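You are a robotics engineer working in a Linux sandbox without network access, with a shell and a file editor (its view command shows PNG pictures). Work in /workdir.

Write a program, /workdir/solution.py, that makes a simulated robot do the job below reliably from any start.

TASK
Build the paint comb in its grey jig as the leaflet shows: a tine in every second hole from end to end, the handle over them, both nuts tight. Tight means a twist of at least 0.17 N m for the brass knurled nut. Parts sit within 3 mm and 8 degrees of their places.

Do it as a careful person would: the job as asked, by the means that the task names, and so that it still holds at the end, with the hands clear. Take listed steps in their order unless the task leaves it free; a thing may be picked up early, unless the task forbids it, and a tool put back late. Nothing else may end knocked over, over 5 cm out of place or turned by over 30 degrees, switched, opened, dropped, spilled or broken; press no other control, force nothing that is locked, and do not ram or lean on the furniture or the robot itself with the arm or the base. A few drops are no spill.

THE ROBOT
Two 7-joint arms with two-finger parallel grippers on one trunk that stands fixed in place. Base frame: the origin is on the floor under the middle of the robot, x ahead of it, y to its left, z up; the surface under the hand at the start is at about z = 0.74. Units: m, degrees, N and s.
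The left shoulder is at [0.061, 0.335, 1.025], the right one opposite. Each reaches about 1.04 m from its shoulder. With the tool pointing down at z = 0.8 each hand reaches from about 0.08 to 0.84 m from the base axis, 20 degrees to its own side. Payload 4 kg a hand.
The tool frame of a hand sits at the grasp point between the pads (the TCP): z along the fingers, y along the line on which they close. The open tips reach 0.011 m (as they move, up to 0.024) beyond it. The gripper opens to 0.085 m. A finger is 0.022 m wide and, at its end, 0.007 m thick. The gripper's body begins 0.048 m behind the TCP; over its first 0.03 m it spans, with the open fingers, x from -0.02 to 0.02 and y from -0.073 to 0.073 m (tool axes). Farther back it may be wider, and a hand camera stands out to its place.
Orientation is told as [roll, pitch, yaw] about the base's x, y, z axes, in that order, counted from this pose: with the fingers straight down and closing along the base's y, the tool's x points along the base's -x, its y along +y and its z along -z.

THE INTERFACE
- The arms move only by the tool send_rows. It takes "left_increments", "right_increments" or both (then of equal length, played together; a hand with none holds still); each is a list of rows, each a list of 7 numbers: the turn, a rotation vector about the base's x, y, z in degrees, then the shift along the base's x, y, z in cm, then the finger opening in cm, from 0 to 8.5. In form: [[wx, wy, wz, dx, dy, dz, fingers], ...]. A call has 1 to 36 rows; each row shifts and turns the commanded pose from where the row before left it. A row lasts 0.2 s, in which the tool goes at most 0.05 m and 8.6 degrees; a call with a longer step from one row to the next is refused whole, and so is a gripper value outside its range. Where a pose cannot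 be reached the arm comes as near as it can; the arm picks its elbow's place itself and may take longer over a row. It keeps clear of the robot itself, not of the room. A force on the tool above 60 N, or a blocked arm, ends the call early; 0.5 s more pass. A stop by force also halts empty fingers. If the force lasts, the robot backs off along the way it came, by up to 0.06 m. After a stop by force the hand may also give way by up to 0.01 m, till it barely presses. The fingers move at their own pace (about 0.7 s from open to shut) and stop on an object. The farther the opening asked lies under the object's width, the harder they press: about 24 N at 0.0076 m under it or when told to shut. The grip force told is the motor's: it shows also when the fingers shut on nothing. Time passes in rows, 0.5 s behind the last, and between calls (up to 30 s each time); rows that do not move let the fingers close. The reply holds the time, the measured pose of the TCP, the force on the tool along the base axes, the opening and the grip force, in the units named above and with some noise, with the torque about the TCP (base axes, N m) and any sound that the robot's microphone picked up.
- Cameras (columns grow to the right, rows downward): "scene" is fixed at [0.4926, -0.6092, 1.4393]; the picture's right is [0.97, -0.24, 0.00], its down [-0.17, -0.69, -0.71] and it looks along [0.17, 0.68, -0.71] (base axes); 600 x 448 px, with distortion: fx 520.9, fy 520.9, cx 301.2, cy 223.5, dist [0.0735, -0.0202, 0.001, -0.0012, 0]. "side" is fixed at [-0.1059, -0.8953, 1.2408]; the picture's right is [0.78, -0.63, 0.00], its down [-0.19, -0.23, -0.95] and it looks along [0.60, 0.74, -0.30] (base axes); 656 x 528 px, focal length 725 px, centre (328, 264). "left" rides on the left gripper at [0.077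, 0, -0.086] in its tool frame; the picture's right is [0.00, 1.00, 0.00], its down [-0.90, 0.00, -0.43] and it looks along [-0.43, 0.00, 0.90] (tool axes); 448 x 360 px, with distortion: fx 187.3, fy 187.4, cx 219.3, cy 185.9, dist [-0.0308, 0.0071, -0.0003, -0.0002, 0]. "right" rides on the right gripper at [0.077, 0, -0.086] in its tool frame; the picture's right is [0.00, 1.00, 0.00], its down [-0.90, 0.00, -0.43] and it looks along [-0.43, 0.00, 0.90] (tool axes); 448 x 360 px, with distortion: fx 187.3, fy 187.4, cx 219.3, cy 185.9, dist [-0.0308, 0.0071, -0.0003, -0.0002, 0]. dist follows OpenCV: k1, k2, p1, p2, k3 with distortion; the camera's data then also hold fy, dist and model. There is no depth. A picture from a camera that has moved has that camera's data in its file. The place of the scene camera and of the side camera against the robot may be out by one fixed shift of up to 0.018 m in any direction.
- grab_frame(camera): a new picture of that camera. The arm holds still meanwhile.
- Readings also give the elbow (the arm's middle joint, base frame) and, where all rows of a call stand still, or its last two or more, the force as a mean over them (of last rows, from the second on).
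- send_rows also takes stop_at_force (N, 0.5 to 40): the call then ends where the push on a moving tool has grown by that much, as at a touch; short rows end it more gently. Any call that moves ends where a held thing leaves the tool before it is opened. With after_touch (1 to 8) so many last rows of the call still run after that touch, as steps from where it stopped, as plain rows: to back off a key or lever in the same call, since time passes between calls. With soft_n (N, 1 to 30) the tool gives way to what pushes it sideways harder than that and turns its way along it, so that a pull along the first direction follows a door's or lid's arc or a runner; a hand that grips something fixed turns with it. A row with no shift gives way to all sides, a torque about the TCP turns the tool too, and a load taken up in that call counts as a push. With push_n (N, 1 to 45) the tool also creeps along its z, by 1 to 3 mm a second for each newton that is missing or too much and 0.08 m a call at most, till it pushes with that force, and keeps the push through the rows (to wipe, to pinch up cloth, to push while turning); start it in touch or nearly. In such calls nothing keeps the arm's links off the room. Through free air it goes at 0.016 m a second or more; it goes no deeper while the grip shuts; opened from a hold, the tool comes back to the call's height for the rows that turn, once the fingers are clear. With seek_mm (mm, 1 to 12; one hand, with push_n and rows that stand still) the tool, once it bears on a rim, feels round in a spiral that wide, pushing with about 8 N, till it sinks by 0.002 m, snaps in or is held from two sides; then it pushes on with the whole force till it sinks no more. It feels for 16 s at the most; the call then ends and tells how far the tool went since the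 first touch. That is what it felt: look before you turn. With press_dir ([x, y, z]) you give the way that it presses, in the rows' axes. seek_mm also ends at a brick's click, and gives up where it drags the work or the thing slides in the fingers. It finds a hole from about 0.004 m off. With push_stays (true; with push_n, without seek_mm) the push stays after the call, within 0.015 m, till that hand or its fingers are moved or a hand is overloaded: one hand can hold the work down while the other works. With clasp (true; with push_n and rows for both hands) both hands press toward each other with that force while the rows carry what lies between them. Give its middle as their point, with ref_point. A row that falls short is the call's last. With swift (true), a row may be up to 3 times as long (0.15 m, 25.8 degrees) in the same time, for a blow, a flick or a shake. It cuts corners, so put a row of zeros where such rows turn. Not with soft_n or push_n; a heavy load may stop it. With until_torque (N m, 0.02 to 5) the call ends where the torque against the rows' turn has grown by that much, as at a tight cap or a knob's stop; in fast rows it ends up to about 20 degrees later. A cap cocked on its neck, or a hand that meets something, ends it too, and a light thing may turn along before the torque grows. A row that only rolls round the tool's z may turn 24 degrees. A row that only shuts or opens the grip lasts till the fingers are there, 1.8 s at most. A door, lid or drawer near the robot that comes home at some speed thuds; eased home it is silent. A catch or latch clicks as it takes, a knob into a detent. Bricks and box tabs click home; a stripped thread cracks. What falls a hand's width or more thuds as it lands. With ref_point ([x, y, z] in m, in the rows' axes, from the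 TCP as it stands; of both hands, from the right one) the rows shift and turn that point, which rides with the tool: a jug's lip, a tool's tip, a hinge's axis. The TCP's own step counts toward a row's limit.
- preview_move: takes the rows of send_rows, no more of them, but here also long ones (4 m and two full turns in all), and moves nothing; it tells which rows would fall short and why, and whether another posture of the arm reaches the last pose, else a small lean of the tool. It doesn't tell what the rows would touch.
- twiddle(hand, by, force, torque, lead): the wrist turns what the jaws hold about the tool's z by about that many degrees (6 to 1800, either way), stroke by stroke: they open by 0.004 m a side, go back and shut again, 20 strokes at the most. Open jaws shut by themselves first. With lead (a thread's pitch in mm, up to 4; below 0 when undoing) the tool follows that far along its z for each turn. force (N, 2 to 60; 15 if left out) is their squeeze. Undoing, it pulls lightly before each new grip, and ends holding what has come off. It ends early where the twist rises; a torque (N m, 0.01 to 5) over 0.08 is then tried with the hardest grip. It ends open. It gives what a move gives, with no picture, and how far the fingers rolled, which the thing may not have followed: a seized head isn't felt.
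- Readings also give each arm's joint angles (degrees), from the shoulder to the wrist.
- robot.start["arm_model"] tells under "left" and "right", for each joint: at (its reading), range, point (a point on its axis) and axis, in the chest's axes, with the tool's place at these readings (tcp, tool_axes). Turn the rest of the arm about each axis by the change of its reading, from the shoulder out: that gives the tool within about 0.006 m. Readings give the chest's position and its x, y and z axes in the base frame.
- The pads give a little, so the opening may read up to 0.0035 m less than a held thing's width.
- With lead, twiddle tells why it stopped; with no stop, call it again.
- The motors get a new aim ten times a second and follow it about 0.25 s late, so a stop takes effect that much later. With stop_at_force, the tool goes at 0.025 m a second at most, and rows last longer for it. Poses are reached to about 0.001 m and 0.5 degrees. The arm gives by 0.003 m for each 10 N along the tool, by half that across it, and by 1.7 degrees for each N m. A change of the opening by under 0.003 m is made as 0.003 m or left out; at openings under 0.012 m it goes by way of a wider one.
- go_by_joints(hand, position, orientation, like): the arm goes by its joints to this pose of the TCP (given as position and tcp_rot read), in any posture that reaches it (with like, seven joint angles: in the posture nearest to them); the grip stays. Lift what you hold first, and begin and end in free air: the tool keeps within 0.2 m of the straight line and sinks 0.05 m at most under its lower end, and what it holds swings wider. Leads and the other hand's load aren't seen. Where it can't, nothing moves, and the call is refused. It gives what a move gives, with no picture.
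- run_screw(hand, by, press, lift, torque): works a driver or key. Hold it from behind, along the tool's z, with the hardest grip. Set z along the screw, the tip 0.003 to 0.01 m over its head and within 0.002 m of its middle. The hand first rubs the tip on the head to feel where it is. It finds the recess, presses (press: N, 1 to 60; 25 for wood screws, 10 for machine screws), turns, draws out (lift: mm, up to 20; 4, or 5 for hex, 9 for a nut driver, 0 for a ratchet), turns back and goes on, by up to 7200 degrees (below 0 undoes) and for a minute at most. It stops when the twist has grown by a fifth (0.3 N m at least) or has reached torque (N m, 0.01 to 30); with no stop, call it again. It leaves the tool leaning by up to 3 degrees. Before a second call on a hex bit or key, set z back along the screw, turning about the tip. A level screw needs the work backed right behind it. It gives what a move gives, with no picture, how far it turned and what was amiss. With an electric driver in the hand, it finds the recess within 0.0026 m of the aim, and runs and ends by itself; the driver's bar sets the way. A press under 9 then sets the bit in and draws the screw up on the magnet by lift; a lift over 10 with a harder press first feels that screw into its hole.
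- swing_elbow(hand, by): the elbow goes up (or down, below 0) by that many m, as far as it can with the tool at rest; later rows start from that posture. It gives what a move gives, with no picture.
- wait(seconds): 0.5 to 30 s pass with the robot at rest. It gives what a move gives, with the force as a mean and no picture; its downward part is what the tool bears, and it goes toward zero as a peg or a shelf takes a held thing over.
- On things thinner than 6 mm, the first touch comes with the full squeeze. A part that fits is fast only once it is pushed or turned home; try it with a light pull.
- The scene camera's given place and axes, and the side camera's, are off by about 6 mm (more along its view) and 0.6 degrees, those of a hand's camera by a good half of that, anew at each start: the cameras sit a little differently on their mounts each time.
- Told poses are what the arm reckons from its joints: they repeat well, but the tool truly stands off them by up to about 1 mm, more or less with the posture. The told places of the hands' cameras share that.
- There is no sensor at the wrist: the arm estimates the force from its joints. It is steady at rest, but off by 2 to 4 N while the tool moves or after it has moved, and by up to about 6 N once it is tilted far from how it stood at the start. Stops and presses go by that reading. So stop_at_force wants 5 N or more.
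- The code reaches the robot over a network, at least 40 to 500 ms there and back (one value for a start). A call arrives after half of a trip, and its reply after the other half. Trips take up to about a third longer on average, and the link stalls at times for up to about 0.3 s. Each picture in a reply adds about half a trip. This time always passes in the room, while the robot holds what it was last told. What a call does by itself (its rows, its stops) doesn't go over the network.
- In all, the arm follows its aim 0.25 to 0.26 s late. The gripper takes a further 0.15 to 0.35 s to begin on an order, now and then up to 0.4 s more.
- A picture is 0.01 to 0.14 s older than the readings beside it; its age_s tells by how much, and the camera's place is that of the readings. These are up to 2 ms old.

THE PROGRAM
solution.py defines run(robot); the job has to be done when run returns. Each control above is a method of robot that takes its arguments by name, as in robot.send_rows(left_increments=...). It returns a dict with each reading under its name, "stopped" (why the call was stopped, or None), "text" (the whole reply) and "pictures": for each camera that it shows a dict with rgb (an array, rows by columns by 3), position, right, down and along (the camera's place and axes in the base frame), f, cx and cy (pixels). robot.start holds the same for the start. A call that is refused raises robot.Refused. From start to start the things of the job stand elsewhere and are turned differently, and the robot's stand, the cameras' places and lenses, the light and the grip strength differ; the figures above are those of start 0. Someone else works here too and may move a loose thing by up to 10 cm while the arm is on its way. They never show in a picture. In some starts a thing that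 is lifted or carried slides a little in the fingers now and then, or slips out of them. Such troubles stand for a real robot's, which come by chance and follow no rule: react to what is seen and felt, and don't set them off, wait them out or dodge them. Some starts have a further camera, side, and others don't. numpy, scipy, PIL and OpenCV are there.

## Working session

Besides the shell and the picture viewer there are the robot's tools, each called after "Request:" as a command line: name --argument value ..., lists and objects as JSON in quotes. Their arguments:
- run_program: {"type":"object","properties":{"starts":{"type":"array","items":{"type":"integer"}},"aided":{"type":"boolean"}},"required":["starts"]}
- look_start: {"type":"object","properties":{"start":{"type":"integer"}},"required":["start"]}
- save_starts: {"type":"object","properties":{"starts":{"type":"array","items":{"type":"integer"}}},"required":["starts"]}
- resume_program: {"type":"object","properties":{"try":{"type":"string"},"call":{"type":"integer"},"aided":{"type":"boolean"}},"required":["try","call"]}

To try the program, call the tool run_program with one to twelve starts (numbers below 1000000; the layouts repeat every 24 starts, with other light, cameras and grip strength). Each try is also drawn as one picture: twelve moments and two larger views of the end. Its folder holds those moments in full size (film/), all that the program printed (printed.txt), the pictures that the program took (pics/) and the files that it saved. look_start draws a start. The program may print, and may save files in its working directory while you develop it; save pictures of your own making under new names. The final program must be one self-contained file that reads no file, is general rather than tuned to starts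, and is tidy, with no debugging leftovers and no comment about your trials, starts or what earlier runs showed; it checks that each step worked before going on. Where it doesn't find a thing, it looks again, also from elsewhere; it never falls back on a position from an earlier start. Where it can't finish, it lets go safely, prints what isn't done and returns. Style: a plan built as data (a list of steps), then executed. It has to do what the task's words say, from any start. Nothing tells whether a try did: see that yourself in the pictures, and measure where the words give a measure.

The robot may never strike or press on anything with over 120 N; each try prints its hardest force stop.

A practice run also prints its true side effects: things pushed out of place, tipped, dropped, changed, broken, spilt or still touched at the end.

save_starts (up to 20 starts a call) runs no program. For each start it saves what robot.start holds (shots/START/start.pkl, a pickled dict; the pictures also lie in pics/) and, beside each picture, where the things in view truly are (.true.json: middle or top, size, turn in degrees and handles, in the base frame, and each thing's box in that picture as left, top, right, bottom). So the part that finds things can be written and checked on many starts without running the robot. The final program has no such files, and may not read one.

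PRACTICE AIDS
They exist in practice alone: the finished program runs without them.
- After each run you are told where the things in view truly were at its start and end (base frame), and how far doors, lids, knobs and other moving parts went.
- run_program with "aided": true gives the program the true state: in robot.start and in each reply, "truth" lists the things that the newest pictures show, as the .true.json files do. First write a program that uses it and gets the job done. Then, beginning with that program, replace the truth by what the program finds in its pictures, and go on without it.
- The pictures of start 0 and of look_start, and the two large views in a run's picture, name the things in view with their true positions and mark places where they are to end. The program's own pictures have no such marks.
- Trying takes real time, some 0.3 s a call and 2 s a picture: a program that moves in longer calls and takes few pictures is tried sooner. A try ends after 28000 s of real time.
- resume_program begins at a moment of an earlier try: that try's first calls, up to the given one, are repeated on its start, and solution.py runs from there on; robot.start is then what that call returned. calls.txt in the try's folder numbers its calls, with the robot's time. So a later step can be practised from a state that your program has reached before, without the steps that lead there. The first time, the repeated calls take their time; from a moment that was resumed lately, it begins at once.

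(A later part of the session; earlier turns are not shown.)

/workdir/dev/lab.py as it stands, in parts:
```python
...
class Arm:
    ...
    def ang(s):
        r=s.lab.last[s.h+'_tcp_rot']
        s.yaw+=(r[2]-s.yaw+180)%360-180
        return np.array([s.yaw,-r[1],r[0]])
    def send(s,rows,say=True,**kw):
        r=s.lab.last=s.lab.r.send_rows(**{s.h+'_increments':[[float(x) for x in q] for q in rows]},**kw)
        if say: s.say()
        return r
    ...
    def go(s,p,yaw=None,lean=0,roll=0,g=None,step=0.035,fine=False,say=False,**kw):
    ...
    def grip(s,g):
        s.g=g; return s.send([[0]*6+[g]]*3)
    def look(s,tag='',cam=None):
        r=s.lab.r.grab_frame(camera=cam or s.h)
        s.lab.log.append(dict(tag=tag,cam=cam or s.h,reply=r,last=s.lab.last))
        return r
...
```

Request:
resume_program --try "008_start1" --call 69

```text
start 1: the program ran to its end; ended at 141 s after 9 calls; force stops 0; side effects: cb nut0 is still touched; picture: runs/009_start1/film.png
truly, at the start (base frame, m): grey comb jig middle [0.678, 0.15, 0.77], turned -90.0 degrees; drilled comb bar middle [0.661, 0.422, 0.772], turned -13.0 degrees; green-headed tine middle [0.572, -0.101, 0.78], turned -89.0 degrees; green-headed tine middle [0.622, -0.1, 0.78], turned -89.0 degrees; green-headed tine middle [0.672, -0.098, 0.78], turned -89.0 degrees; green-headed tine middle [0.722, -0.097, 0.78], turned -89.0 degrees; green-headed tine middle [0.772, -0.096, 0.78], turned -89.0 degrees; teal comb handle middle [0.615, 0.569, 0.771], turned -176.0 degrees; brass knurled nut middle [0.616, -0.17, 0.754], turned -24.0 degrees; brass knurled nut middle [0.709, -0.06, 0.754], turned 59.0 degrees; comb tine board middle [0.673, -0.143, 0.769], turned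 -89.0 degrees
truly, at the end (base frame, m): grey comb jig middle [0.678, 0.15, 0.77], turned -90.0 degrees; drilled comb bar middle [0.679, 0.151, 0.816], turned -90.0 degrees; green-headed tine middle [0.833, 0.245, 0.745], turned -2.0 degrees; green-headed tine middle [0.616, -0.078, 0.78], turned -102.0 degrees; green-headed tine middle [0.666, -0.081, 0.78], turned -110.0 degrees; green-headed tine middle [0.715, -0.086, 0.78], turned -95.0 degrees; green-headed tine middle [0.765, -0.09, 0.78], turned -95.0 degrees; teal comb handle middle [0.678, 0.15, 0.831], turned 90.0 degrees; brass knurled nut middle [0.679, 0.245, 0.838], turned 72.0 degrees; brass knurled nut middle [0.707, -0.047, 0.754], turned 53.0 degrees; comb bar board middle [0.622, 0.475, 0.744], turned -78.0 degrees; comb leaflet middle [0.941, 0.171, 0.873], turned -90.0 degrees; comb tine board middle [0.662, -0.127, 0.769], turned -95.0 degrees
go [0.678 0.244 0.868] it0 l 123.3 [0.6775, 0.2436, 0.8677] [-0.1, -0.1, -90.1] F [-0.28, 1.78, 0.06] T [-0.31, -0.15, 0.24] w 0.0248 32.1 j4,7 59.6 -85.5 
 l 128.7 [0.6783, 0.2464, 0.8583] [-0.2, -0.4, -90.2] F [-2.18, 0.67, 6.74] T [-0.22, -0.34, 0.09] w 0.0248 31.8 j4,7 60.0 -84.8 ['the left tool went since the first touch: [0.0004, 0.0027, -0.0063]', 'stopped in row 4 (left hand): it sank and bears again, or is held from two sides; the commanded pose is now th']
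3]
right_elbow: [0.221, -0.4321, 1.4]
left joints allow a turn about the tool's z of: [290.0, -100.0]
the left tool went since the first touch: [0.0004, 0.0027, -0.0063]
chest position: [0.0001, -0.0002, 1.0248]
chest axes: [[1.0, 0.0, 0.0], [0.0, 1.0, 0.0], [0.0, 0.0, 1.0]]
stopped in row 4 (left hand): it sank and bears again, or is held from two sides; the commanded pose is now the measured one
 l 132.1 [0.6787, 0.2461, 0.8579] [-0.2, -0.4, 179.8] F [-2.3, 0.5, 6.1] T [-0.2, -0.08, 0.25] w 0.0248 31.6 j4,7 58.8 -5.1 
 l 135.2 [0.6787, 0.2455, 0.8572] [-0.4, -0.4, 89.7] F [-3.4, -0.2, 5.7] T [-0.12, -0.24, 0.11] w 0.0245 31.2 j4,7 59.7 74.5 
 l 138.3 [0.6786, 0.2459, 0.8567] [-0.4, -0.6, -0.2] F [-2.3, 2.0, 5.3] T [-0.33, 0.01, 0.05] w 0.0245 30.8 j4,7 59.7 155.4 
 l 140.3 [0.6784, 0.2459, 0.8569] [-0.4, -0.5, -0.1] F [-0.6, 1.7, -0.7] T [-0.33, -0.05, 0.01] w 0.0245 30.9 j4,7 59.7 155.3
```

```bash
cd /workdir; sed -n '69,80p' runs/009*/calls.txt | tr '\n' ';'; cat > dev/e7.py <<'E'
def exp(lab,L,R):
    L.g=1.5; L.yaw=0
    for k in range(5):
        L.grip(3.3)
        L.send([[0,0,22.5,0,0,0,3.3]]*12+[[0]*6+[3.3]]*2); L.look('back')
        L.grip(1.5); tight=False
        for j in range(3):
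            r=L.send([[0,0,-7.5,0,0,0,1.5]]*12+[[0]*6+[1.5]]*2,push_n=4,until_torque=0.2)
            if r['stopped']: tight=True; break
        if tight: break
    L.send([[0]*6+[1.5]]*3); L.look('seat')
    for j in range(10):
        r=L.send([[0,0,-2,0,0,0,1.5]]*2+[[0]*6+[1.5]]*3)
    L.grip(3.3); L.look('end')
E
cat dev/lab.py dev/e7.py > solution.py
```

```text
69 122.0 s send_rows;70 123.3 s send_rows;71 128.7 s send_rows;72 128.9 s grab_frame;73 132.1 s send_rows;74 135.2 s send_rows;75 138.3 s send_rows;76 138.5 s grab_frame;77 140.3 s send_rows;78 140.4 s grab_frame;
```

Request:
resume_program --try "009_start1" --call 75

```text
start 1: the program ran to its end; ended at 196 s after 27 calls; force stops 0; side effects: none; picture: runs/010_start1/film.png
truly, at the start (base frame, m): grey comb jig middle [0.678, 0.15, 0.77], turned -90.0 degrees; drilled comb bar middle [0.661, 0.422, 0.772], turned -13.0 degrees; green-headed tine middle [0.572, -0.101, 0.78], turned -89.0 degrees; green-headed tine middle [0.622, -0.1, 0.78], turned -89.0 degrees; green-headed tine middle [0.672, -0.098, 0.78], turned -89.0 degrees; green-headed tine middle [0.722, -0.097, 0.78], turned -89.0 degrees; green-headed tine middle [0.772, -0.096, 0.78], turned -89.0 degrees; teal comb handle middle [0.615, 0.569, 0.771], turned -176.0 degrees; brass knurled nut middle [0.616, -0.17, 0.754], turned -24.0 degrees; brass knurled nut middle [0.709, -0.06, 0.754], turned 59.0 degrees; comb tine board middle [0.673, -0.143, 0.769], turned -89.0 degrees
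truly, at the end (base frame, m): grey comb jig middle [0.678, 0.15, 0.77], turned -90.0 degrees; drilled comb bar middle [0.678, 0.151, 0.815], turned -90.0 degrees; green-headed tine middle [0.833, 0.245, 0.745], turned -2.0 degrees; green-headed tine middle [0.616, -0.078, 0.78], turned -102.0 degrees; green-headed tine middle [0.666, -0.081, 0.78], turned -110.0 degrees; green-headed tine middle [0.715, -0.086, 0.78], turned -95.0 degrees; green-headed tine middle [0.765, -0.09, 0.78], turned -95.0 degrees; teal comb handle middle [0.678, 0.15, 0.83], turned 89.0 degrees; brass knurled nut middle [0.679, 0.245, 0.837], turned 20.0 degrees; brass knurled nut middle [0.707, -0.047, 0.754], turned 53.0 degrees; comb bar board middle [0.622, 0.475, 0.744], turned -78.0 degrees; comb leaflet middle [0.941, 0.171, 0.873], turned -90.0 degrees; comb tine board middle [0.662, -0.127, 0.769], turned -95.0 degrees
, 89.8] F [-2.57, -0.88, 3.54] T [-0.12, -0.12, 0.1] w 0.0245 36.4 j4,7 61.2 95.7 
 l 160.4 [0.6782, 0.246, 0.8526] [-0.2, -0.4, -0.4] F [-2.18, 1.07, 3.93] T [-0.13, -0.01, 0.02] w 0.0245 36.3 j4,7 60.8 174.4 
 l 162.4 [0.6781, 0.246, 0.8526] [-0.2, -0.4, -0.3] F [-0.44, 0.69, -0.28] T [-0.16, -0.02, 0.02] w 0.0331 0.0 j4,7 60.8 174.4 
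 l 167.8 [0.6786, 0.2463, 0.8501] [-0.3, -0.6, -90.2] F [-0.92, 0.07, 0.59] T [0.05, -0.14, 0.09] w 0.0331 0.1 j4,7 61.2 -69.7 
 l 170.4 [0.6787, 0.2463, 0.8511] [-0.2, -0.7, -90.3] F [-1.44, 0.65, 2.2] T [-0.09, -0.11, 0.07] w 0.0245 35.7 j4,7 61.3 -69.6 
 l 173.9 [0.6787, 0.2457, 0.8508] [0.0, -0.2, 180.0] F [-1.87, -1.29, 3.45] T [-0.06, -0.2, -0.04] w 0.0241 36.2 j4,7 60.6 12.0 
 l 175.2 [0.6785, 0.2456, 0.8508] [-0.1, -0.1, 166.4] F [0.1, 2.2, 1.7] T [-0.43, -0.1, 0.03] w 0.0241 35.7 j4,7 60.8 24.0 ['stopped in row 3 (left hand): the torque grew by the amount asked; the commanded pose is now the measured one']
 l 176.6 [0.6785, 0.2456, 0.8508] [-0.1, -0.1, 166.4] F [-0.5, 2.12, 1.39] T [-0.4, -0.09, 0.02] w 0.0241 36.5 j4,7 60.8 24.0 
 l 178.6 [0.6786, 0.2455, 0.8508] [-0.1, -0.1, 162.4] F [-1.33, 1.49, -0.26] T [-0.35, -0.18, 0.1] w 0.0241 36.1 j4,7 60.8 27.6 
 l 180.2 [0.6787, 0.2455, 0.8508] [-0.1, -0.1, 158.4] F [-2.59, 0.95, 0.88] T [-0.3, -0.31, -0.04] w 0.0241 36.0 j4,7 60.8 31.2 
 l 181.9 [0.6787, 0.2454, 0.8508] [-0.1, -0.1, 154.5] F [-1.12, 1.44, 1.03] T [-0.32, -0.18, 0.01] w 0.0241 36.3 j4,7 60.8 34.6 
 l 183.6 [0.6787, 0.2454, 0.8508] [-0.1, -0.1, 150.6] F [-1.48, 2.51, -0.48] T [-0.44, -0.18, -0.01] w 0.0241 36.2 j4,7 60.8 38.1 
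 l 185.3 [0.6786, 0.2454, 0.8508] [-0.1, 0.0, 146.4] F [-0.64, 1.35, -0.76] T [-0.27, -0.09, 0.01] w 0.0241 36.6 j4,7 60.8 41.8 
 l 187.0 [0.6786, 0.2453, 0.8508] [-0.1, 0.0, 142.4] F [-1.22, 0.65, -0.25] T [-0.13, -0.2, 0.06] w 0.0241 36.3 j4,7 60.8 45.4 
 l 188.7 [0.6786, 0.2453, 0.8508] [0.0, 0.0, 138.4] F [-1.29, 2.64, 0.62] T [-0.43, -0.22, 0.09] w 0.0241 35.9 j4,7 60.8 48.9 
 l 190.5 [0.6786, 0.2453, 0.8508] [0.0, 0.0, 134.4] F [-1.18, 0.92, 0.15] T [-0.18, -0.06, 0.04] w 0.0241 36.5 j4,7 60.8 52.4 
 l 192.2 [0.6786, 0.2453, 0.8508] [0.0, 0.0, 130.4] F [-0.42, 1.5, 0.45] T [-0.35, -0.04, 0.14] w 0.0241 36.1 j4,7 60.8 56.7 
 l 193.9 [0.6786, 0.2453, 0.8508] [0.0, 0.0, 126.4] F [-1.25, 1.72, -0.14] T [-0.29, -0.17, 0.06] w 0.0241 36.0 j4,7 60.8 60.2 
 l 195.6 [0.6786, 0.2452, 0.8507] [0.0, 0.0, 126.4] F [-1.26, 1.56, -0.12] T [-0.28, -0.18, -0.01] w 0.0328 0.1 j4,7 60.8 60.2
```

```bash
cd /workdir; cut -c1-260 runs/010*/printed.txt | head -16
```

```text
 l 140.4 [0.6784, 0.2462, 0.8566] [-0.4, -0.6, -0.2] F [-0.57, 1.83, 0.83] T [-0.34, -0.06, 0.01] w 0.0335 0.1 j4,7 59.8 155.4 
 l 145.6 [0.6782, 0.2462, 0.8532] [-0.3, -0.3, -90.3] F [-1.95, 0.99, -0.93] T [-0.1, -0.34, 0.05] w 0.0335 0.1 j4,7 61.2 -67.6 
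 l 148.3 [0.6783, 0.2463, 0.8537] [-0.2, -0.3, -90.4] F [-2.51, 0.92, -1.55] T [-0.15, -0.37, 0.05] w 0.0245 36.6 j4,7 61.2 -67.6 
 l 151.8 [0.6787, 0.2458, 0.8534] [-0.2, -0.2, 179.7] F [-0.96, 0.95, 3.74] T [-0.32, -0.02, -0.01] w 0.0245 36.0 j4,7 60.6 15.3 
 l 156.9 [0.6783, 0.2453, 0.8531] [-0.4, -0.3, 89.8] F [-2.57, -0.88, 3.54] T [-0.12, -0.12, 0.1] w 0.0245 36.4 j4,7 61.2 95.7 
 l 160.4 [0.6782, 0.246, 0.8526] [-0.2, -0.4, -0.4] F [-2.18, 1.07, 3.93] T [-0.13, -0.01, 0.02] w 0.0245 36.3 j4,7 60.8 174.4 
 l 162.4 [0.6781, 0.246, 0.8526] [-0.2, -0.4, -0.3] F [-0.44, 0.69, -0.28] T [-0.16, -0.02, 0.02] w 0.0331 0.0 j4,7 60.8 174.4 
 l 167.8 [0.6786, 0.2463, 0.8501] [-0.3, -0.6, -90.2] F [-0.92, 0.07, 0.59] T [0.05, -0.14, 0.09] w 0.0331 0.1 j4,7 61.2 -69.7 
 l 170.4 [0.6787, 0.2463, 0.8511] [-0.2, -0.7, -90.3] F [-1.44, 0.65, 2.2] T [-0.09, -0.11, 0.07] w 0.0245 35.7 j4,7 61.3 -69.6 
 l 173.9 [0.6787, 0.2457, 0.8508] [0.0, -0.2, 180.0] F [-1.87, -1.29, 3.45] T [-0.06, -0.2, -0.04] w 0.0241 36.2 j4,7 60.6 12.0 
 l 175.2 [0.6785, 0.2456, 0.8508] [-0.1, -0.1, 166.4] F [0.1, 2.2, 1.7] T [-0.43, -0.1, 0.03] w 0.0241 35.7 j4,7 60.8 24.0 ['stopped in row 3 (left hand): the torque grew by the amount asked; the commanded pose is now the measured one']
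 l 176.6 [0.6785, 0.2456, 0.8508] [-0.1, -0.1, 166.4] F [-0.5, 2.12, 1.39] T [-0.4, -0.09, 0.02] w 0.0241 36.5 j4,7 60.8 24.0 
 l 178.6 [0.6786, 0.2455, 0.8508] [-0.1, -0.1, 162.4] F [-1.33, 1.49, -0.26] T [-0.35, -0.18, 0.1] w 0.0241 36.1 j4,7 60.8 27.6 
 l 180.2 [0.6787, 0.2455, 0.8508] [-0.1, -0.1, 158.4] F [-2.59, 0.95, 0.88] T [-0.3, -0.31, -0.04] w 0.0241 36.0 j4,7 60.8 31.2 
 l 181.9 [0.6787, 0.2454, 0.8508] [-0.1, -0.1, 154.5] F [-1.12, 1.44, 1.03] T [-0.32, -0.18, 0.01] w 0.0241 36.3 j4,7 60.8 34.6 
 l 183.6 [0.6787, 0.2454, 0.8508] [-0.1, -0.1, 150.6] F [-1.48, 2.51, -0.48] T [-0.44, -0.18, -0.01] w 0.0241 36.2 j4,7 60.8 38.1 
```

```bash
cd /workdir; cat > dev/e8.py <<'E'
def exp(lab,L,R):
    L.g=3.3; L.yaw=0; G=2.2
    L.send([[0]*6+[3.3]]+[[0,0,24,0,0,0.025,3.3]]*13)
    for k in range(5):
        r=L.send([[0]*6+[G]]+[[0,0,-24,0,0,-0.0066,G]]*13+[[0]*6+[3.3]]+[[0,0,24,0,0,0,3.3]]*13,until_torque=0.35)
        if r['stopped']: break
        L.look('back')
    for k in range(3):
        L.send([[0]*6+[G]])
        for j in range(15):
            r=L.send([[0,0,-10,0,0,0,G]]*2+[[0]*6+[G]]*1)
            if L.ang[0]<20 or 'heard' in r['text']: break
        L.send([[0]*6+[3.3]]); L.look('open')
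        if 'heard' in r['text'] or r['left_torque'][2]>0.25: break
        L.go(L.p,312)
E
cat dev/lab.py dev/e8.py > solution.py
```

```text
(no output)
```

Request:
resume_program --try "009_start1" --call 75

```text
start 1: the program ran to its end; ended at 280 s after 56 calls; force stops 0; side effects: cb handle is still touched; picture: runs/011_start1/film.png
truly, at the start (base frame, m): grey comb jig middle [0.678, 0.15, 0.77], turned -90.0 degrees; drilled comb bar middle [0.661, 0.422, 0.772], turned -13.0 degrees; green-headed tine middle [0.572, -0.101, 0.78], turned -89.0 degrees; green-headed tine middle [0.622, -0.1, 0.78], turned -89.0 degrees; green-headed tine middle [0.672, -0.098, 0.78], turned -89.0 degrees; green-headed tine middle [0.722, -0.097, 0.78], turned -89.0 degrees; green-headed tine middle [0.772, -0.096, 0.78], turned -89.0 degrees; teal comb handle middle [0.615, 0.569, 0.771], turned -176.0 degrees; brass knurled nut middle [0.616, -0.17, 0.754], turned -24.0 degrees; brass knurled nut middle [0.709, -0.06, 0.754], turned 59.0 degrees; comb tine board middle [0.673, -0.143, 0.769], turned -89.0 degrees
truly, at the end (base frame, m): grey comb jig middle [0.678, 0.15, 0.77], turned -90.0 degrees; drilled comb bar middle [0.679, 0.15, 0.815], turned -90.0 degrees; green-headed tine middle [0.833, 0.245, 0.745], turned -2.0 degrees; green-headed tine middle [0.616, -0.078, 0.78], turned -102.0 degrees; green-headed tine middle [0.666, -0.081, 0.78], turned -110.0 degrees; green-headed tine middle [0.715, -0.086, 0.78], turned -95.0 degrees; green-headed tine middle [0.765, -0.09, 0.78], turned -95.0 degrees; teal comb handle middle [0.679, 0.149, 0.83], turned 90.0 degrees; brass knurled nut middle [0.679, 0.244, 0.832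], turned -51.0 degrees; brass knurled nut middle [0.707, -0.047, 0.754], turned 53.0 degrees; comb bar board middle [0.622, 0.475, 0.744], turned -78.0 degrees; comb leaflet middle [0.941, 0.171, 0.873], turned -90.0 degrees; comb tine board middle [0.662, -0.127, 0.769], turned -95.0 degrees
81, 0.2447, 0.8509] [0.0, -0.1, 83.7] F [-0.3, -2.0, 3.9] T [-0.01, 0.2, -0.01] w 0.0241 18.1 j4,7 61.9 122.5 
 l 239.3 [0.678, 0.2447, 0.8507] [-0.1, -0.2, 83.6] F [0.79, -0.33, 0.59] T [-0.02, 0.18, -0.04] w 0.0335 0.1 j4,7 62.0 122.7 
go [0.678  0.2447 0.8507] it0 l 246.5 [0.6786, 0.2468, 0.8504] [0.0, 0.1, -47.6] F [-1.24, 1.08, 2.72] T [-0.25, 0.0, 0.11] w 0.0335 0.1 j4,7 61.7 -104.5 
 l 248.0 [0.6781, 0.2457, 0.851] [0.0, 0.0, -47.7] F [-1.64, 0.69, 3.76] T [-0.16, -0.08, -0.05] w 0.0248 16.7 j4,7 61.8 -104.5 
 l 249.3 [0.6782, 0.2458, 0.851] [0.0, 0.0, -67.6] F [-1.7, 0.1, 2.9] T [0.0, -0.24, 0.1] w 0.0248 17.4 j4,7 61.9 -84.6 
 l 250.7 [0.6783, 0.2457, 0.8509] [0.0, 0.0, -87.6] F [-0.8, 1.5, 3.1] T [-0.31, -0.07, 0.14] w 0.0248 17.1 j4,7 61.8 -64.6 
 l 252.5 [0.6787, 0.2461, 0.8511] [0.0, 0.0, -107.4] F [0.0, 2.9, 2.6] T [-0.44, -0.14, 0.23] w 0.0245 17.5 j4,7 61.8 -44.9 
 l 253.8 [0.6789, 0.2458, 0.8511] [0.0, 0.0, -127.8] F [-1.1, -0.3, 5.1] T [0.0, -0.11, -0.04] w 0.0248 19.1 j4,7 61.5 -24.7 
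 l 255.1 [0.679, 0.2457, 0.8511] [0.0, 0.0, -147.9] F [-0.5, 0.0, 3.4] T [-0.3, -0.36, 0.13] w 0.0248 17.6 j4,7 61.6 -4.6 
 l 256.4 [0.6784, 0.2454, 0.8511] [0.0, 0.0, -167.9] F [-1.4, 0.5, 4.1] T [0.07, -0.11, 0.0] w 0.0245 17.7 j4,7 61.7 15.2 
 l 257.7 [0.6783, 0.2454, 0.851] [0.0, 0.0, 172.5] F [1.0, -2.2, 2.7] T [-0.01, 0.05, 0.09] w 0.0248 18.9 j4,7 61.8 34.8 
 l 259.0 [0.6783, 0.2455, 0.8511] [0.0, -0.1, 152.2] F [-1.2, 1.1, 3.5] T [-0.29, -0.22, 0.09] w 0.0245 17.2 j4,7 61.7 54.8 
 l 260.3 [0.6783, 0.2455, 0.8511] [0.0, 0.0, 132.1] F [-1.7, 1.0, 3.8] T [-0.24, -0.3, 0.04] w 0.0248 18.3 j4,7 61.8 74.8 
 l 261.6 [0.6781, 0.2459, 0.8511] [0.0, 0.0, 112.5] F [-1.4, 2.0, 3.1] T [-0.27, -0.33, 0.17] w 0.0248 19.1 j4,7 61.9 94.4 
 l 262.9 [0.6783, 0.245, 0.851] [-0.2, 0.1, 92.1] F [-0.2, -0.7, 3.5] T [-0.27, -0.12, 0.08] w 0.0241 17.0 j4,7 62.1 114.5 
 l 264.2 [0.6783, 0.246, 0.8511] [-0.2, -0.1, 72.3] F [-0.9, 0.2, 2.5] T [-0.03, -0.3, 0.1] w 0.0248 18.5 j4,7 62.2 134.1 
 l 265.5 [0.6779, 0.2451, 0.8511] [-0.1, -0.1, 52.2] F [-2.2, -1.4, 2.7] T [-0.16, -0.1, 0.14] w 0.0245 16.8 j4,7 62.1 153.7 
 l 266.8 [0.6783, 0.2454, 0.851] [0.0, 0.0, 32.1] F [0.9, 0.0, 5.7] T [-0.29, 0.19, 0.06] w 0.0248 18.0 j4,7 61.7 173.2 
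 l 268.6 [0.6787, 0.2457, 0.8509] [0.1, -0.3, 12.4] F [-1.7, 0.8, 2.5] T [-0.34, -0.21, 0.23] w 0.0248 18.4 j4,7 61.2 175.0 
 l 269.9 [0.6789, 0.247, 0.85] [0.1, -0.3, 12.2] F [-1.08, 1.46, 2.75] T [-0.23, 0.0, 0.08] w 0.0328 0.1 j4,7 61.3 175.3
```

```bash
cd /workdir; cut -c1-200 runs/011*/printed.txt | head -24
```

```text
 l 144.4 [0.6791, 0.2459, 0.8565] [0.0, -0.6, -47.9] F [-0.8, 0.7, 0.2] T [-0.15, -0.03, -0.01] w 0.0335 0.0 j4,7 61.8 -110.4 
 l 156.1 [0.6781, 0.2463, 0.8553] [-0.2, -0.7, -48.1] F [-0.8, -0.1, -0.7] T [-0.1, -0.05, 0.08] w 0.0331 0.0 j4,7 62.1 -110.5 
 l 167.8 [0.6782, 0.2464, 0.853] [-0.1, -0.5, -47.8] F [-0.1, 1.5, 0.6] T [-0.33, 0.02, -0.04] w 0.0328 0.1 j4,7 61.9 -112.7 
 l 182.4 [0.6789, 0.2457, 0.852] [-0.1, -0.5, -48.1] F [-1.0, 0.7, -1.0] T [-0.26, -0.09, 0.04] w 0.0335 0.1 j4,7 61.8 -112.4 
 l 194.1 [0.6788, 0.2459, 0.8505] [-0.1, -0.5, -48.1] F [0.0, 1.0, 0.2] T [-0.21, -0.03, 0.03] w 0.0331 0.0 j4,7 62.0 -112.3 
 l 206.7 [0.6786, 0.2463, 0.8503] [-0.1, -0.6, -48.0] F [-1.1, 0.5, 2.0] T [-0.23, -0.18, -0.02] w 0.0335 0.2 j4,7 62.3 -109.9 
 l 208.1 [0.6782, 0.2458, 0.8508] [0.0, -0.5, -48.1] F [-2.39, 0.93, 3.49] T [-0.28, -0.19, 0.02] w 0.0248 17.5 j4,7 62.3 -109.9 
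 l 209.4 [0.6783, 0.2461, 0.8508] [-0.1, -0.3, -68.1] F [-1.5, 1.9, 4.2] T [-0.26, -0.08, -0.05] w 0.0248 17.4 j4,7 61.7 -91.4 
 l 211.4 [0.6783, 0.2461, 0.8508] [-0.1, -0.3, -68.1] F [-0.74, 1.53, 0.17] T [-0.29, -0.07, -0.04] w 0.0331 0.0 j4,7 61.7 -91.4 
 l 217.4 [0.6789, 0.2458, 0.8509] [-0.2, -0.2, 23.8] F [-0.82, 1.53, 4.19] T [-0.19, 0.03, 0.05] w 0.0248 16.7 j4,7 62.2 -175.6 
 l 218.7 [0.6789, 0.2455, 0.8509] [-0.1, -0.2, 3.7] F [-0.1, 0.4, 3.9] T [-0.27, 0.06, 0.08] w 0.0248 16.7 j4,7 62.1 -155.6 
 l 220.0 [0.6787, 0.2454, 0.8509] [-0.1, -0.4, -16.3] F [-0.9, 0.2, 4.0] T [-0.2, -0.2, 0.08] w 0.0248 17.2 j4,7 62.3 -135.5 
 l 221.3 [0.6784, 0.2454, 0.8509] [0.0, -0.5, -36.3] F [-0.3, 0.1, 4.3] T [-0.28, -0.07, -0.03] w 0.0248 16.6 j4,7 62.5 -115.3 
 l 223.3 [0.678, 0.246, 0.8509] [-0.1, -0.4, -56.4] F [-2.7, 0.6, 5.3] T [-0.16, -0.34, -0.03] w 0.0245 18.5 j4,7 62.2 -95.4 
 l 224.6 [0.6783, 0.2461, 0.8509] [0.0, -0.4, -75.9] F [-0.6, 0.1, 5.3] T [-0.05, -0.03, -0.04] w 0.0245 18.1 j4,7 62.1 -75.9 
 l 225.9 [0.6788, 0.2462, 0.8509] [-0.1, -0.2, -96.0] F [-0.9, 2.3, 4.5] T [-0.41, -0.02, -0.05] w 0.0245 18.2 j4,7 61.5 -56.3 
 l 227.2 [0.6791, 0.2461, 0.8509] [-0.1, -0.2, -116.0] F [-1.4, 1.9, 2.8] T [-0.4, -0.17, 0.14] w 0.0245 18.7 j4,7 61.4 -36.5 
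 l 228.5 [0.6791, 0.2458, 0.8509] [-0.1, -0.2, -136.3] F [-2.4, 0.7, 4.1] T [-0.17, -0.21, 0.12] w 0.0245 18.2 j4,7 61.3 -16.4 
 l 229.8 [0.6789, 0.2458, 0.8511] [-0.1, -0.2, -156.0] F [-1.7, 1.9, 4.4] T [-0.35, -0.23, 0.06] w 0.0245 18.3 j4,7 61.2 3.2 
 l 231.1 [0.6788, 0.2457, 0.8511] [0.0, -0.1, -176.0] F [-1.1, 0.4, 3.2] T [-0.29, -0.22, 0.05] w 0.0245 18.3 j4,7 61.5 23.2 
 l 232.4 [0.6788, 0.2454, 0.8511] [-0.1, -0.2, 163.8] F [0.6, -0.6, 2.8] T [-0.36, -0.17, 0.09] w 0.0241 18.6 j4,7 61.3 43.0 
 l 233.7 [0.6786, 0.245, 0.8511] [-0.2, -0.1, 143.8] F [-1.6, -0.3, 5.7] T [-0.32, -0.3, 0.03] w 0.0241 18.0 j4,7 61.7 63.0 
 l 235.0 [0.6784, 0.2448, 0.8511] [-0.2, -0.2, 123.5] F [0.0, -0.1, 5.0] T [-0.4, -0.04, 0.09] w 0.0241 18.3 j4,7 61.7 83.1 
 l 236.3 [0.6781, 0.2447, 0.8511] [-0.1, -0.1, 103.5] F [-1.2, -1.8, 4.4] T [-0.28, 0.24, 0.06] w 0.0241 17.7 j4,7 61.9 103.0 
```

```bash
cd /workdir; ls; ls dev tmp runs; cat dev/lab.py; cat dev/cam0.py
```

```text
dev
pics
runs
shots
solution.py
start0
tmp
dev:
cam0.py
e2.py
e3.py
e4.py
e5.py
e6.py
e7.py
e8.py
lab.py

runs:
003_start2
004_start1
005_start1
006_start1
007_start1
008_start1
009_start1
010_start1
011_start1

tmp:
a.png
b.png
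c.png
cal1.py
m1.npy
mont.py
ov.py
ov2.py
r2.py
r3.py
reach.py
rect.py
scene0.png
scene1.png
scene2.png
scene3.png
truth.py
import numpy as np, pickle, time
from scipy.spatial.transform import Rotation as Rot
R0=np.diag([-1.,1,-1])
def tool(yaw,lean=0,roll=0): return Rot.from_euler('xyz',[roll,-lean,yaw],degrees=True).as_matrix()@R0
class Arm:
    def __init__(s,lab,h):
        s.lab=lab; s.h=h; s.g=min(8.5,100*lab.last[h+'_grip_width']); r=lab.last[h+'_tcp_rot']
        y=r[2]
        if h=='left' and y<-60: y+=360
        if h=='right' and y>60: y-=360
        s.yaw=y
    @property
    def p(s): return np.array(s.lab.last[s.h+'_position'])
    @property
    def ang(s):
        r=s.lab.last[s.h+'_tcp_rot']
        s.yaw+=(r[2]-s.yaw+180)%360-180
        return np.array([s.yaw,-r[1],r[0]])
    def send(s,rows,say=True,**kw):
        r=s.lab.last=s.lab.r.send_rows(**{s.h+'_increments':[[float(x) for x in q] for q in rows]},**kw)
        if say: s.say()
        return r
    def say(s,tag=''):
        r=s.lab.last;h=s.h
        extra=[l for l in r['text'].split('\n') if not l.startswith(('left','right','chest','t:'))]
        print(tag,h[0],r['t'],r[h+'_position'],r[h+'_tcp_rot'],'F',r.get(h+'_mean force',r[h+'_ft_force']),'T',r[h+'_torque'],'w',r[h+'_grip_width'],r[h+'_grasp_force'],'j4,7',r[h+'_joint angles'][3],r[h+'_joint angles'][6],[e[:110] for e in extra] or '')
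    def go(s,p,yaw=None,lean=0,roll=0,g=None,step=0.035,fine=False,say=False,**kw):
        if g is not None: s.g=g
        p=np.array(p,float)
        for it in range(4 if fine else 1):
            a0=s.ang; a1=np.array([a0[0] if yaw is None else yaw,lean,roll],float); d=p-s.p
            if it and np.abs(d).max()<0.00016 and np.abs(a1-a0).max()<0.16: break
            n=int(max(1,np.ceil(np.linalg.norm(d)/step),np.ceil(np.abs(a1-a0).sum()/8)))
            Rs=[tool(*(a0+(a1-a0)*k/n)) for k in range(n+1)]
            rows=[[*Rot.from_matrix(Rs[k+1]@Rs[k].T).as_rotvec(degrees=True),*(d*100/n),s.g] for k in range(n)]+[[0]*6+[s.g]]*2
            for k in range(0,len(rows),36):
                s.yaw=a0[0]+(a1[0]-a0[0])*min(1,(k+36)/n)
                r=s.send(rows[k:k+36],say=False,**kw)
        if say or r['stopped'] or np.linalg.norm(p-s.p)>0.002: s.say('go %s it%d'%(np.round(p,4),it))
        return r
    def by(s,d,n=1,**kw):
        return s.send([[0,0,0,*(np.array(d)*100/n),s.g]]*n+[[0]*6+[s.g]]*(0 if 'stop_at_force' in kw else 2),**kw)
    def grip(s,g):
        s.g=g; return s.send([[0]*6+[g]]*3)
    def look(s,tag='',cam=None):
        r=s.lab.r.grab_frame(camera=cam or s.h)
        s.lab.log.append(dict(tag=tag,cam=cam or s.h,reply=r,last=s.lab.last))
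        return r
class Lab:
    def __init__(s,robot):
        s.r=robot; s.last=robot.start; s.log=[]; s.L=Arm(s,'left'); s.R=Arm(s,'right')
    def truth(s,n,r=None): return [t for t in (r or s.r.start)['truth'] if t['name'].endswith(n)]
    def save(s): pickle.dump(s.log,open('log.pkl','wb'))
def run(robot):
    lab=Lab(robot)
    try: exp(lab,lab.L,lab.R)
    finally: lab.save()
import numpy as np, cv2, pickle
from scipy.spatial.transform import Rotation as Rot
from scipy.optimize import least_squares
class Cam:
    def __init__(s,p,m=None):
        s.rgb=p['rgb']; s.p0=np.array(p['position']); A=np.array([p['right'],p['down'],p['along']]); u,_,v=np.linalg.svd(A); s.A0=u@v
        s.f=np.array([p['f'],p.get('fy',p['f'])]); s.c=np.array([p['cx'],p['cy']]); s.d=np.array(p.get('dist',np.zeros(5)),float)
        s.set(np.zeros(6) if m is None else m)
    def set(s,m):
        s.p=s.p0+s.A0.T@m[:3]; s.A=Rot.from_rotvec(m[3:]).as_matrix().T@s.A0; return s
    def proj(s,P):
        q=(np.asarray(P)-s.p)@s.A.T; x=q[...,0]/q[...,2]; y=q[...,1]/q[...,2]; r=x*x+y*y; k1,k2,p1,p2,k3=s.d
        g=1+r*(k1+r*(k2+r*k3))
        return np.stack([x*g+2*p1*x*y+p2*(r+2*x*x),y*g+p1*(r+2*y*y)+2*p2*x*y],-1)*s.f+s.c
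    def ray(s,uv):
        K=np.array([[s.f[0],0,s.c[0]],[0,s.f[1],s.c[1]],[0,0,1]]); uv=np.asarray(uv,float)
        n=cv2.undistortPoints(uv.reshape(-1,1,2),K,s.d).reshape(-1,2)
        return (np.c_[n,np.ones(len(n))]@s.A).reshape(uv.shape[:-1]+(3,))
    def onz(s,uv,z):
        r=s.ray(uv); return s.p+r*((z-s.p[2])/r[...,2])[...,None]
def blobs(rgb,k=15,thr=0.45):
    g=rgb.astype(np.float32).mean(2); g=cv2.GaussianBlur(g,(0,0),0.6)
    bg=cv2.morphologyEx(g,cv2.MORPH_CLOSE,cv2.getStructuringElement(cv2.MORPH_ELLIPSE,(k,k)))
    d=(bg-g)/(bg+10); n,lab,st,ce=cv2.connectedComponentsWithStats((d>thr).astype(np.uint8)); o=[]
    for i in range(1,n):
        x,y,w,h,a=st[i]
        if a<2 or max(w,h)>k or min(x,y)<3: continue
        sl=np.s_[y-2:y+h+2,x-2:x+w+2]; W=np.clip(d[sl]-0.15,0,None); Y,X=np.mgrid[0:g.shape[0],0:g.shape[1]]
        o.append([(W*X[sl]).sum()/W.sum(),(W*Y[sl]).sum()/W.sum(),d[sl].sum()/0.9])
    return np.array(o).reshape(-1,3)
```

```bash
cd /workdir; cat dev/e8.py; cat dev/e7.py; cat tmp/truth.py; cat tmp/cal1.py; cat tmp/rect.py; cat tmp/mont.py
```

```text
def exp(lab,L,R):
    L.g=3.3; L.yaw=0; G=2.2
    L.send([[0]*6+[3.3]]+[[0,0,24,0,0,0.025,3.3]]*13)
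    for k in range(5):
        r=L.send([[0]*6+[G]]+[[0,0,-24,0,0,-0.0066,G]]*13+[[0]*6+[3.3]]+[[0,0,24,0,0,0,3.3]]*13,until_torque=0.35)
        if r['stopped']: break
        L.look('back')
    for k in range(3):
        L.send([[0]*6+[G]])
        for j in range(15):
            r=L.send([[0,0,-10,0,0,0,G]]*2+[[0]*6+[G]]*1)
            if L.ang[0]<20 or 'heard' in r['text']: break
        L.send([[0]*6+[3.3]]); L.look('open')
        if 'heard' in r['text'] or r['left_torque'][2]>0.25: break
        L.go(L.p,312)
def exp(lab,L,R):
    L.g=1.5; L.yaw=0
    for k in range(5):
        L.grip(3.3)
        L.send([[0,0,22.5,0,0,0,3.3]]*12+[[0]*6+[3.3]]*2); L.look('back')
        L.grip(1.5); tight=False
        for j in range(3):
            r=L.send([[0,0,-7.5,0,0,0,1.5]]*12+[[0]*6+[1.5]]*2,push_n=4,until_torque=0.2)
            if r['stopped']: tight=True; break
        if tight: break
    L.send([[0]*6+[1.5]]*3); L.look('seat')
    for j in range(10):
        r=L.send([[0,0,-2,0,0,0,1.5]]*2+[[0]*6+[1.5]]*3)
    L.grip(3.3); L.look('end')
import pickle, json, numpy as np
def layout(s):
    s%=24
    T={}
    for c in ('scene','left','right','side'):
        try: L=json.load(open(f'/workdir/shots/{s}/pics/000_{c}.true.json'))['things']
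        except FileNotFoundError: continue
        for t in L: T[(t['name'],tuple(t['centre']))]=t
    o={}
    for t in T.values(): o.setdefault({'grey comb jig':'jig','drilled comb bar':'bar','green-headed tine':'tine','teal comb handle':'handle','brass knurled nut':'nut','comb tine board':'tboard','comb bar board':'bboard','comb leaflet':'leaflet'}[t['name']],[]).append(t)
    return o
import sys; sys.path.insert(0,'/workdir/dev')
from cam0 import *
np.set_printoptions(precision=3,suppress=True,linewidth=170)
log=pickle.load(open('/workdir/runs/005_start1/log.pkl','rb'))
V=[Cam(e['reply']['pictures']['left']) for e in log if e['tag']=='bar']
def holes(x):
    u=Rot.from_euler('z',x[3]).apply([1,0,0]); return x[:3]+np.arange(-4,5)[:,None]*x[4]*u
x=np.array([.661,.422,.765,np.radians(-13),.016,0,0,0,0,0,0])
B=[blobs(v.rgb) for v in V]
for it,gate in enumerate((7,4,2)):
    obs=[]
    for v,b in zip(V,B):
        uv=v.set(x[5:]).proj(holes(x)); D=np.linalg.norm(uv[:,None]-b[None,:,:2],axis=2); ok=D.min(1)<gate
        obs.append((ok,b[D.argmin(1)][ok]))
    f=lambda x:np.concatenate([(v.set(x[5:]).proj(holes(x))[ok]-b[:,:2]).ravel() for v,(ok,b) in zip(V,obs)])
    r=least_squares(f,x,loss='soft_l1',x_scale=0.001); x=r.x
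    print(x[:3],np.degrees(x[3]),x[4]*1e3,x[5:8]*1e3,np.degrees(x[8:]),r.fun.std())
print(np.sqrt(np.diag(np.linalg.inv(r.jac.T@r.jac)))*r.fun.std()*1e3)
for v,(ok,b) in zip(V,obs):
    v.set(x[5:]); e=v.proj(holes(x))[ok]-b[:,:2]
    if ok.sum()<3: continue
    g=least_squares(lambda y:(v.proj(holes(np.r_[y,x[4]]))[ok]-b[:,:2]).ravel(),x[:4],x_scale=.001)
    q=(holes(x)[ok]-v.p); dep=q@v.A[2]; ar=b[:,2]*dep**3/187.3**2/np.abs(q[:,2])
    print(ok.sum(),e.mean(0),e.std(0),(g.x[:3]-x[:3])*1e3,np.degrees(g.x[3]-x[3]).round(2),g.fun.std().round(3),'dia',(2e3*np.sqrt(ar/np.pi)).mean().round(2))
np.save('/workdir/tmp/m1.npy',x)
import sys; sys.path.insert(0,'/workdir/dev')
from cam0 import *
def rect(v,o,ax,ay,xr,yr,s=8,gain=1,grid=5):
    xs=np.arange(xr[0],xr[1],1/s); ys=np.arange(yr[0],yr[1],1/s); X,Y=np.meshgrid(xs,ys)
    P=np.array(o)+X[...,None]*np.array(ax)/1e3+Y[...,None]*np.array(ay)/1e3
    uv=v.proj(P).astype(np.float32); im=cv2.remap(v.rgb[:,:,::-1],uv[...,0],uv[...,1],cv2.INTER_CUBIC)
    im=np.clip(im*float(gain),0,255).astype(np.uint8).copy()
    for x in range(int(np.ceil(xr[0]/grid))*grid,int(xr[1]),grid):
        for y in range(int(np.ceil(yr[0]/grid))*grid,int(yr[1]),grid): cv2.circle(im,(int((x-xr[0])*s),int((y-yr[0])*s)),1,(0,0,255),-1)
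        if x%10==0: cv2.putText(im,str(x),(int((x-xr[0])*s)-8,12),0,0.4,(0,255,255),1)
    for y in range(int(np.ceil(yr[0]/10))*10,int(yr[1]),10): cv2.putText(im,str(y),(0,int((y-yr[0])*s)+4),0,0.4,(0,255,255),1)
    return im
def grid(ims,c):
    while len(ims)%c: ims=ims+[ims[0]*0]
    return np.vstack([np.hstack(ims[i:i+c]) for i in range(0,len(ims),c)])
if __name__=='__main__':
    log=pickle.load(open('/workdir/runs/005_start1/log.pkl','rb')); m=np.load('/workdir/tmp/m1.npy')[5:]
    V=[Cam(e['reply']['pictures']['left'],m) for e in log if e['tag']=='jig']
    ims=[rect(v,[.678,.15,.801],[0,1,0],[1,0,0],(70,130),(-30,30),8,2.5) for v in V[:8]]
    cv2.imwrite('/workdir/tmp/a.png',grid(ims,4))
import sys,cv2,numpy as np,os
# usage: mont.py out cols scale files...
out=sys.argv[1]; cols=int(sys.argv[2]); sc=float(sys.argv[3]); ims=[]
for f in sys.argv[4:]:
    im=cv2.imread(f); im=cv2.resize(im,None,fx=sc,fy=sc,interpolation=cv2.INTER_CUBIC)
    cv2.putText(im,os.path.basename(f),(5,18),0,0.6,(0,0,255),1); ims.append(im)
h=max(i.shape[0] for i in ims); w=max(i.shape[1] for i in ims)
rows=(len(ims)+cols-1)//cols
M=np.zeros((rows*h,cols*w,3),np.uint8)
for k,i in enumerate(ims): M[k//cols*h:k//cols*h+i.shape[0],k%cols*w:k%cols*w+i.shape[1]]=i
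cv2.imwrite(out,M)
```

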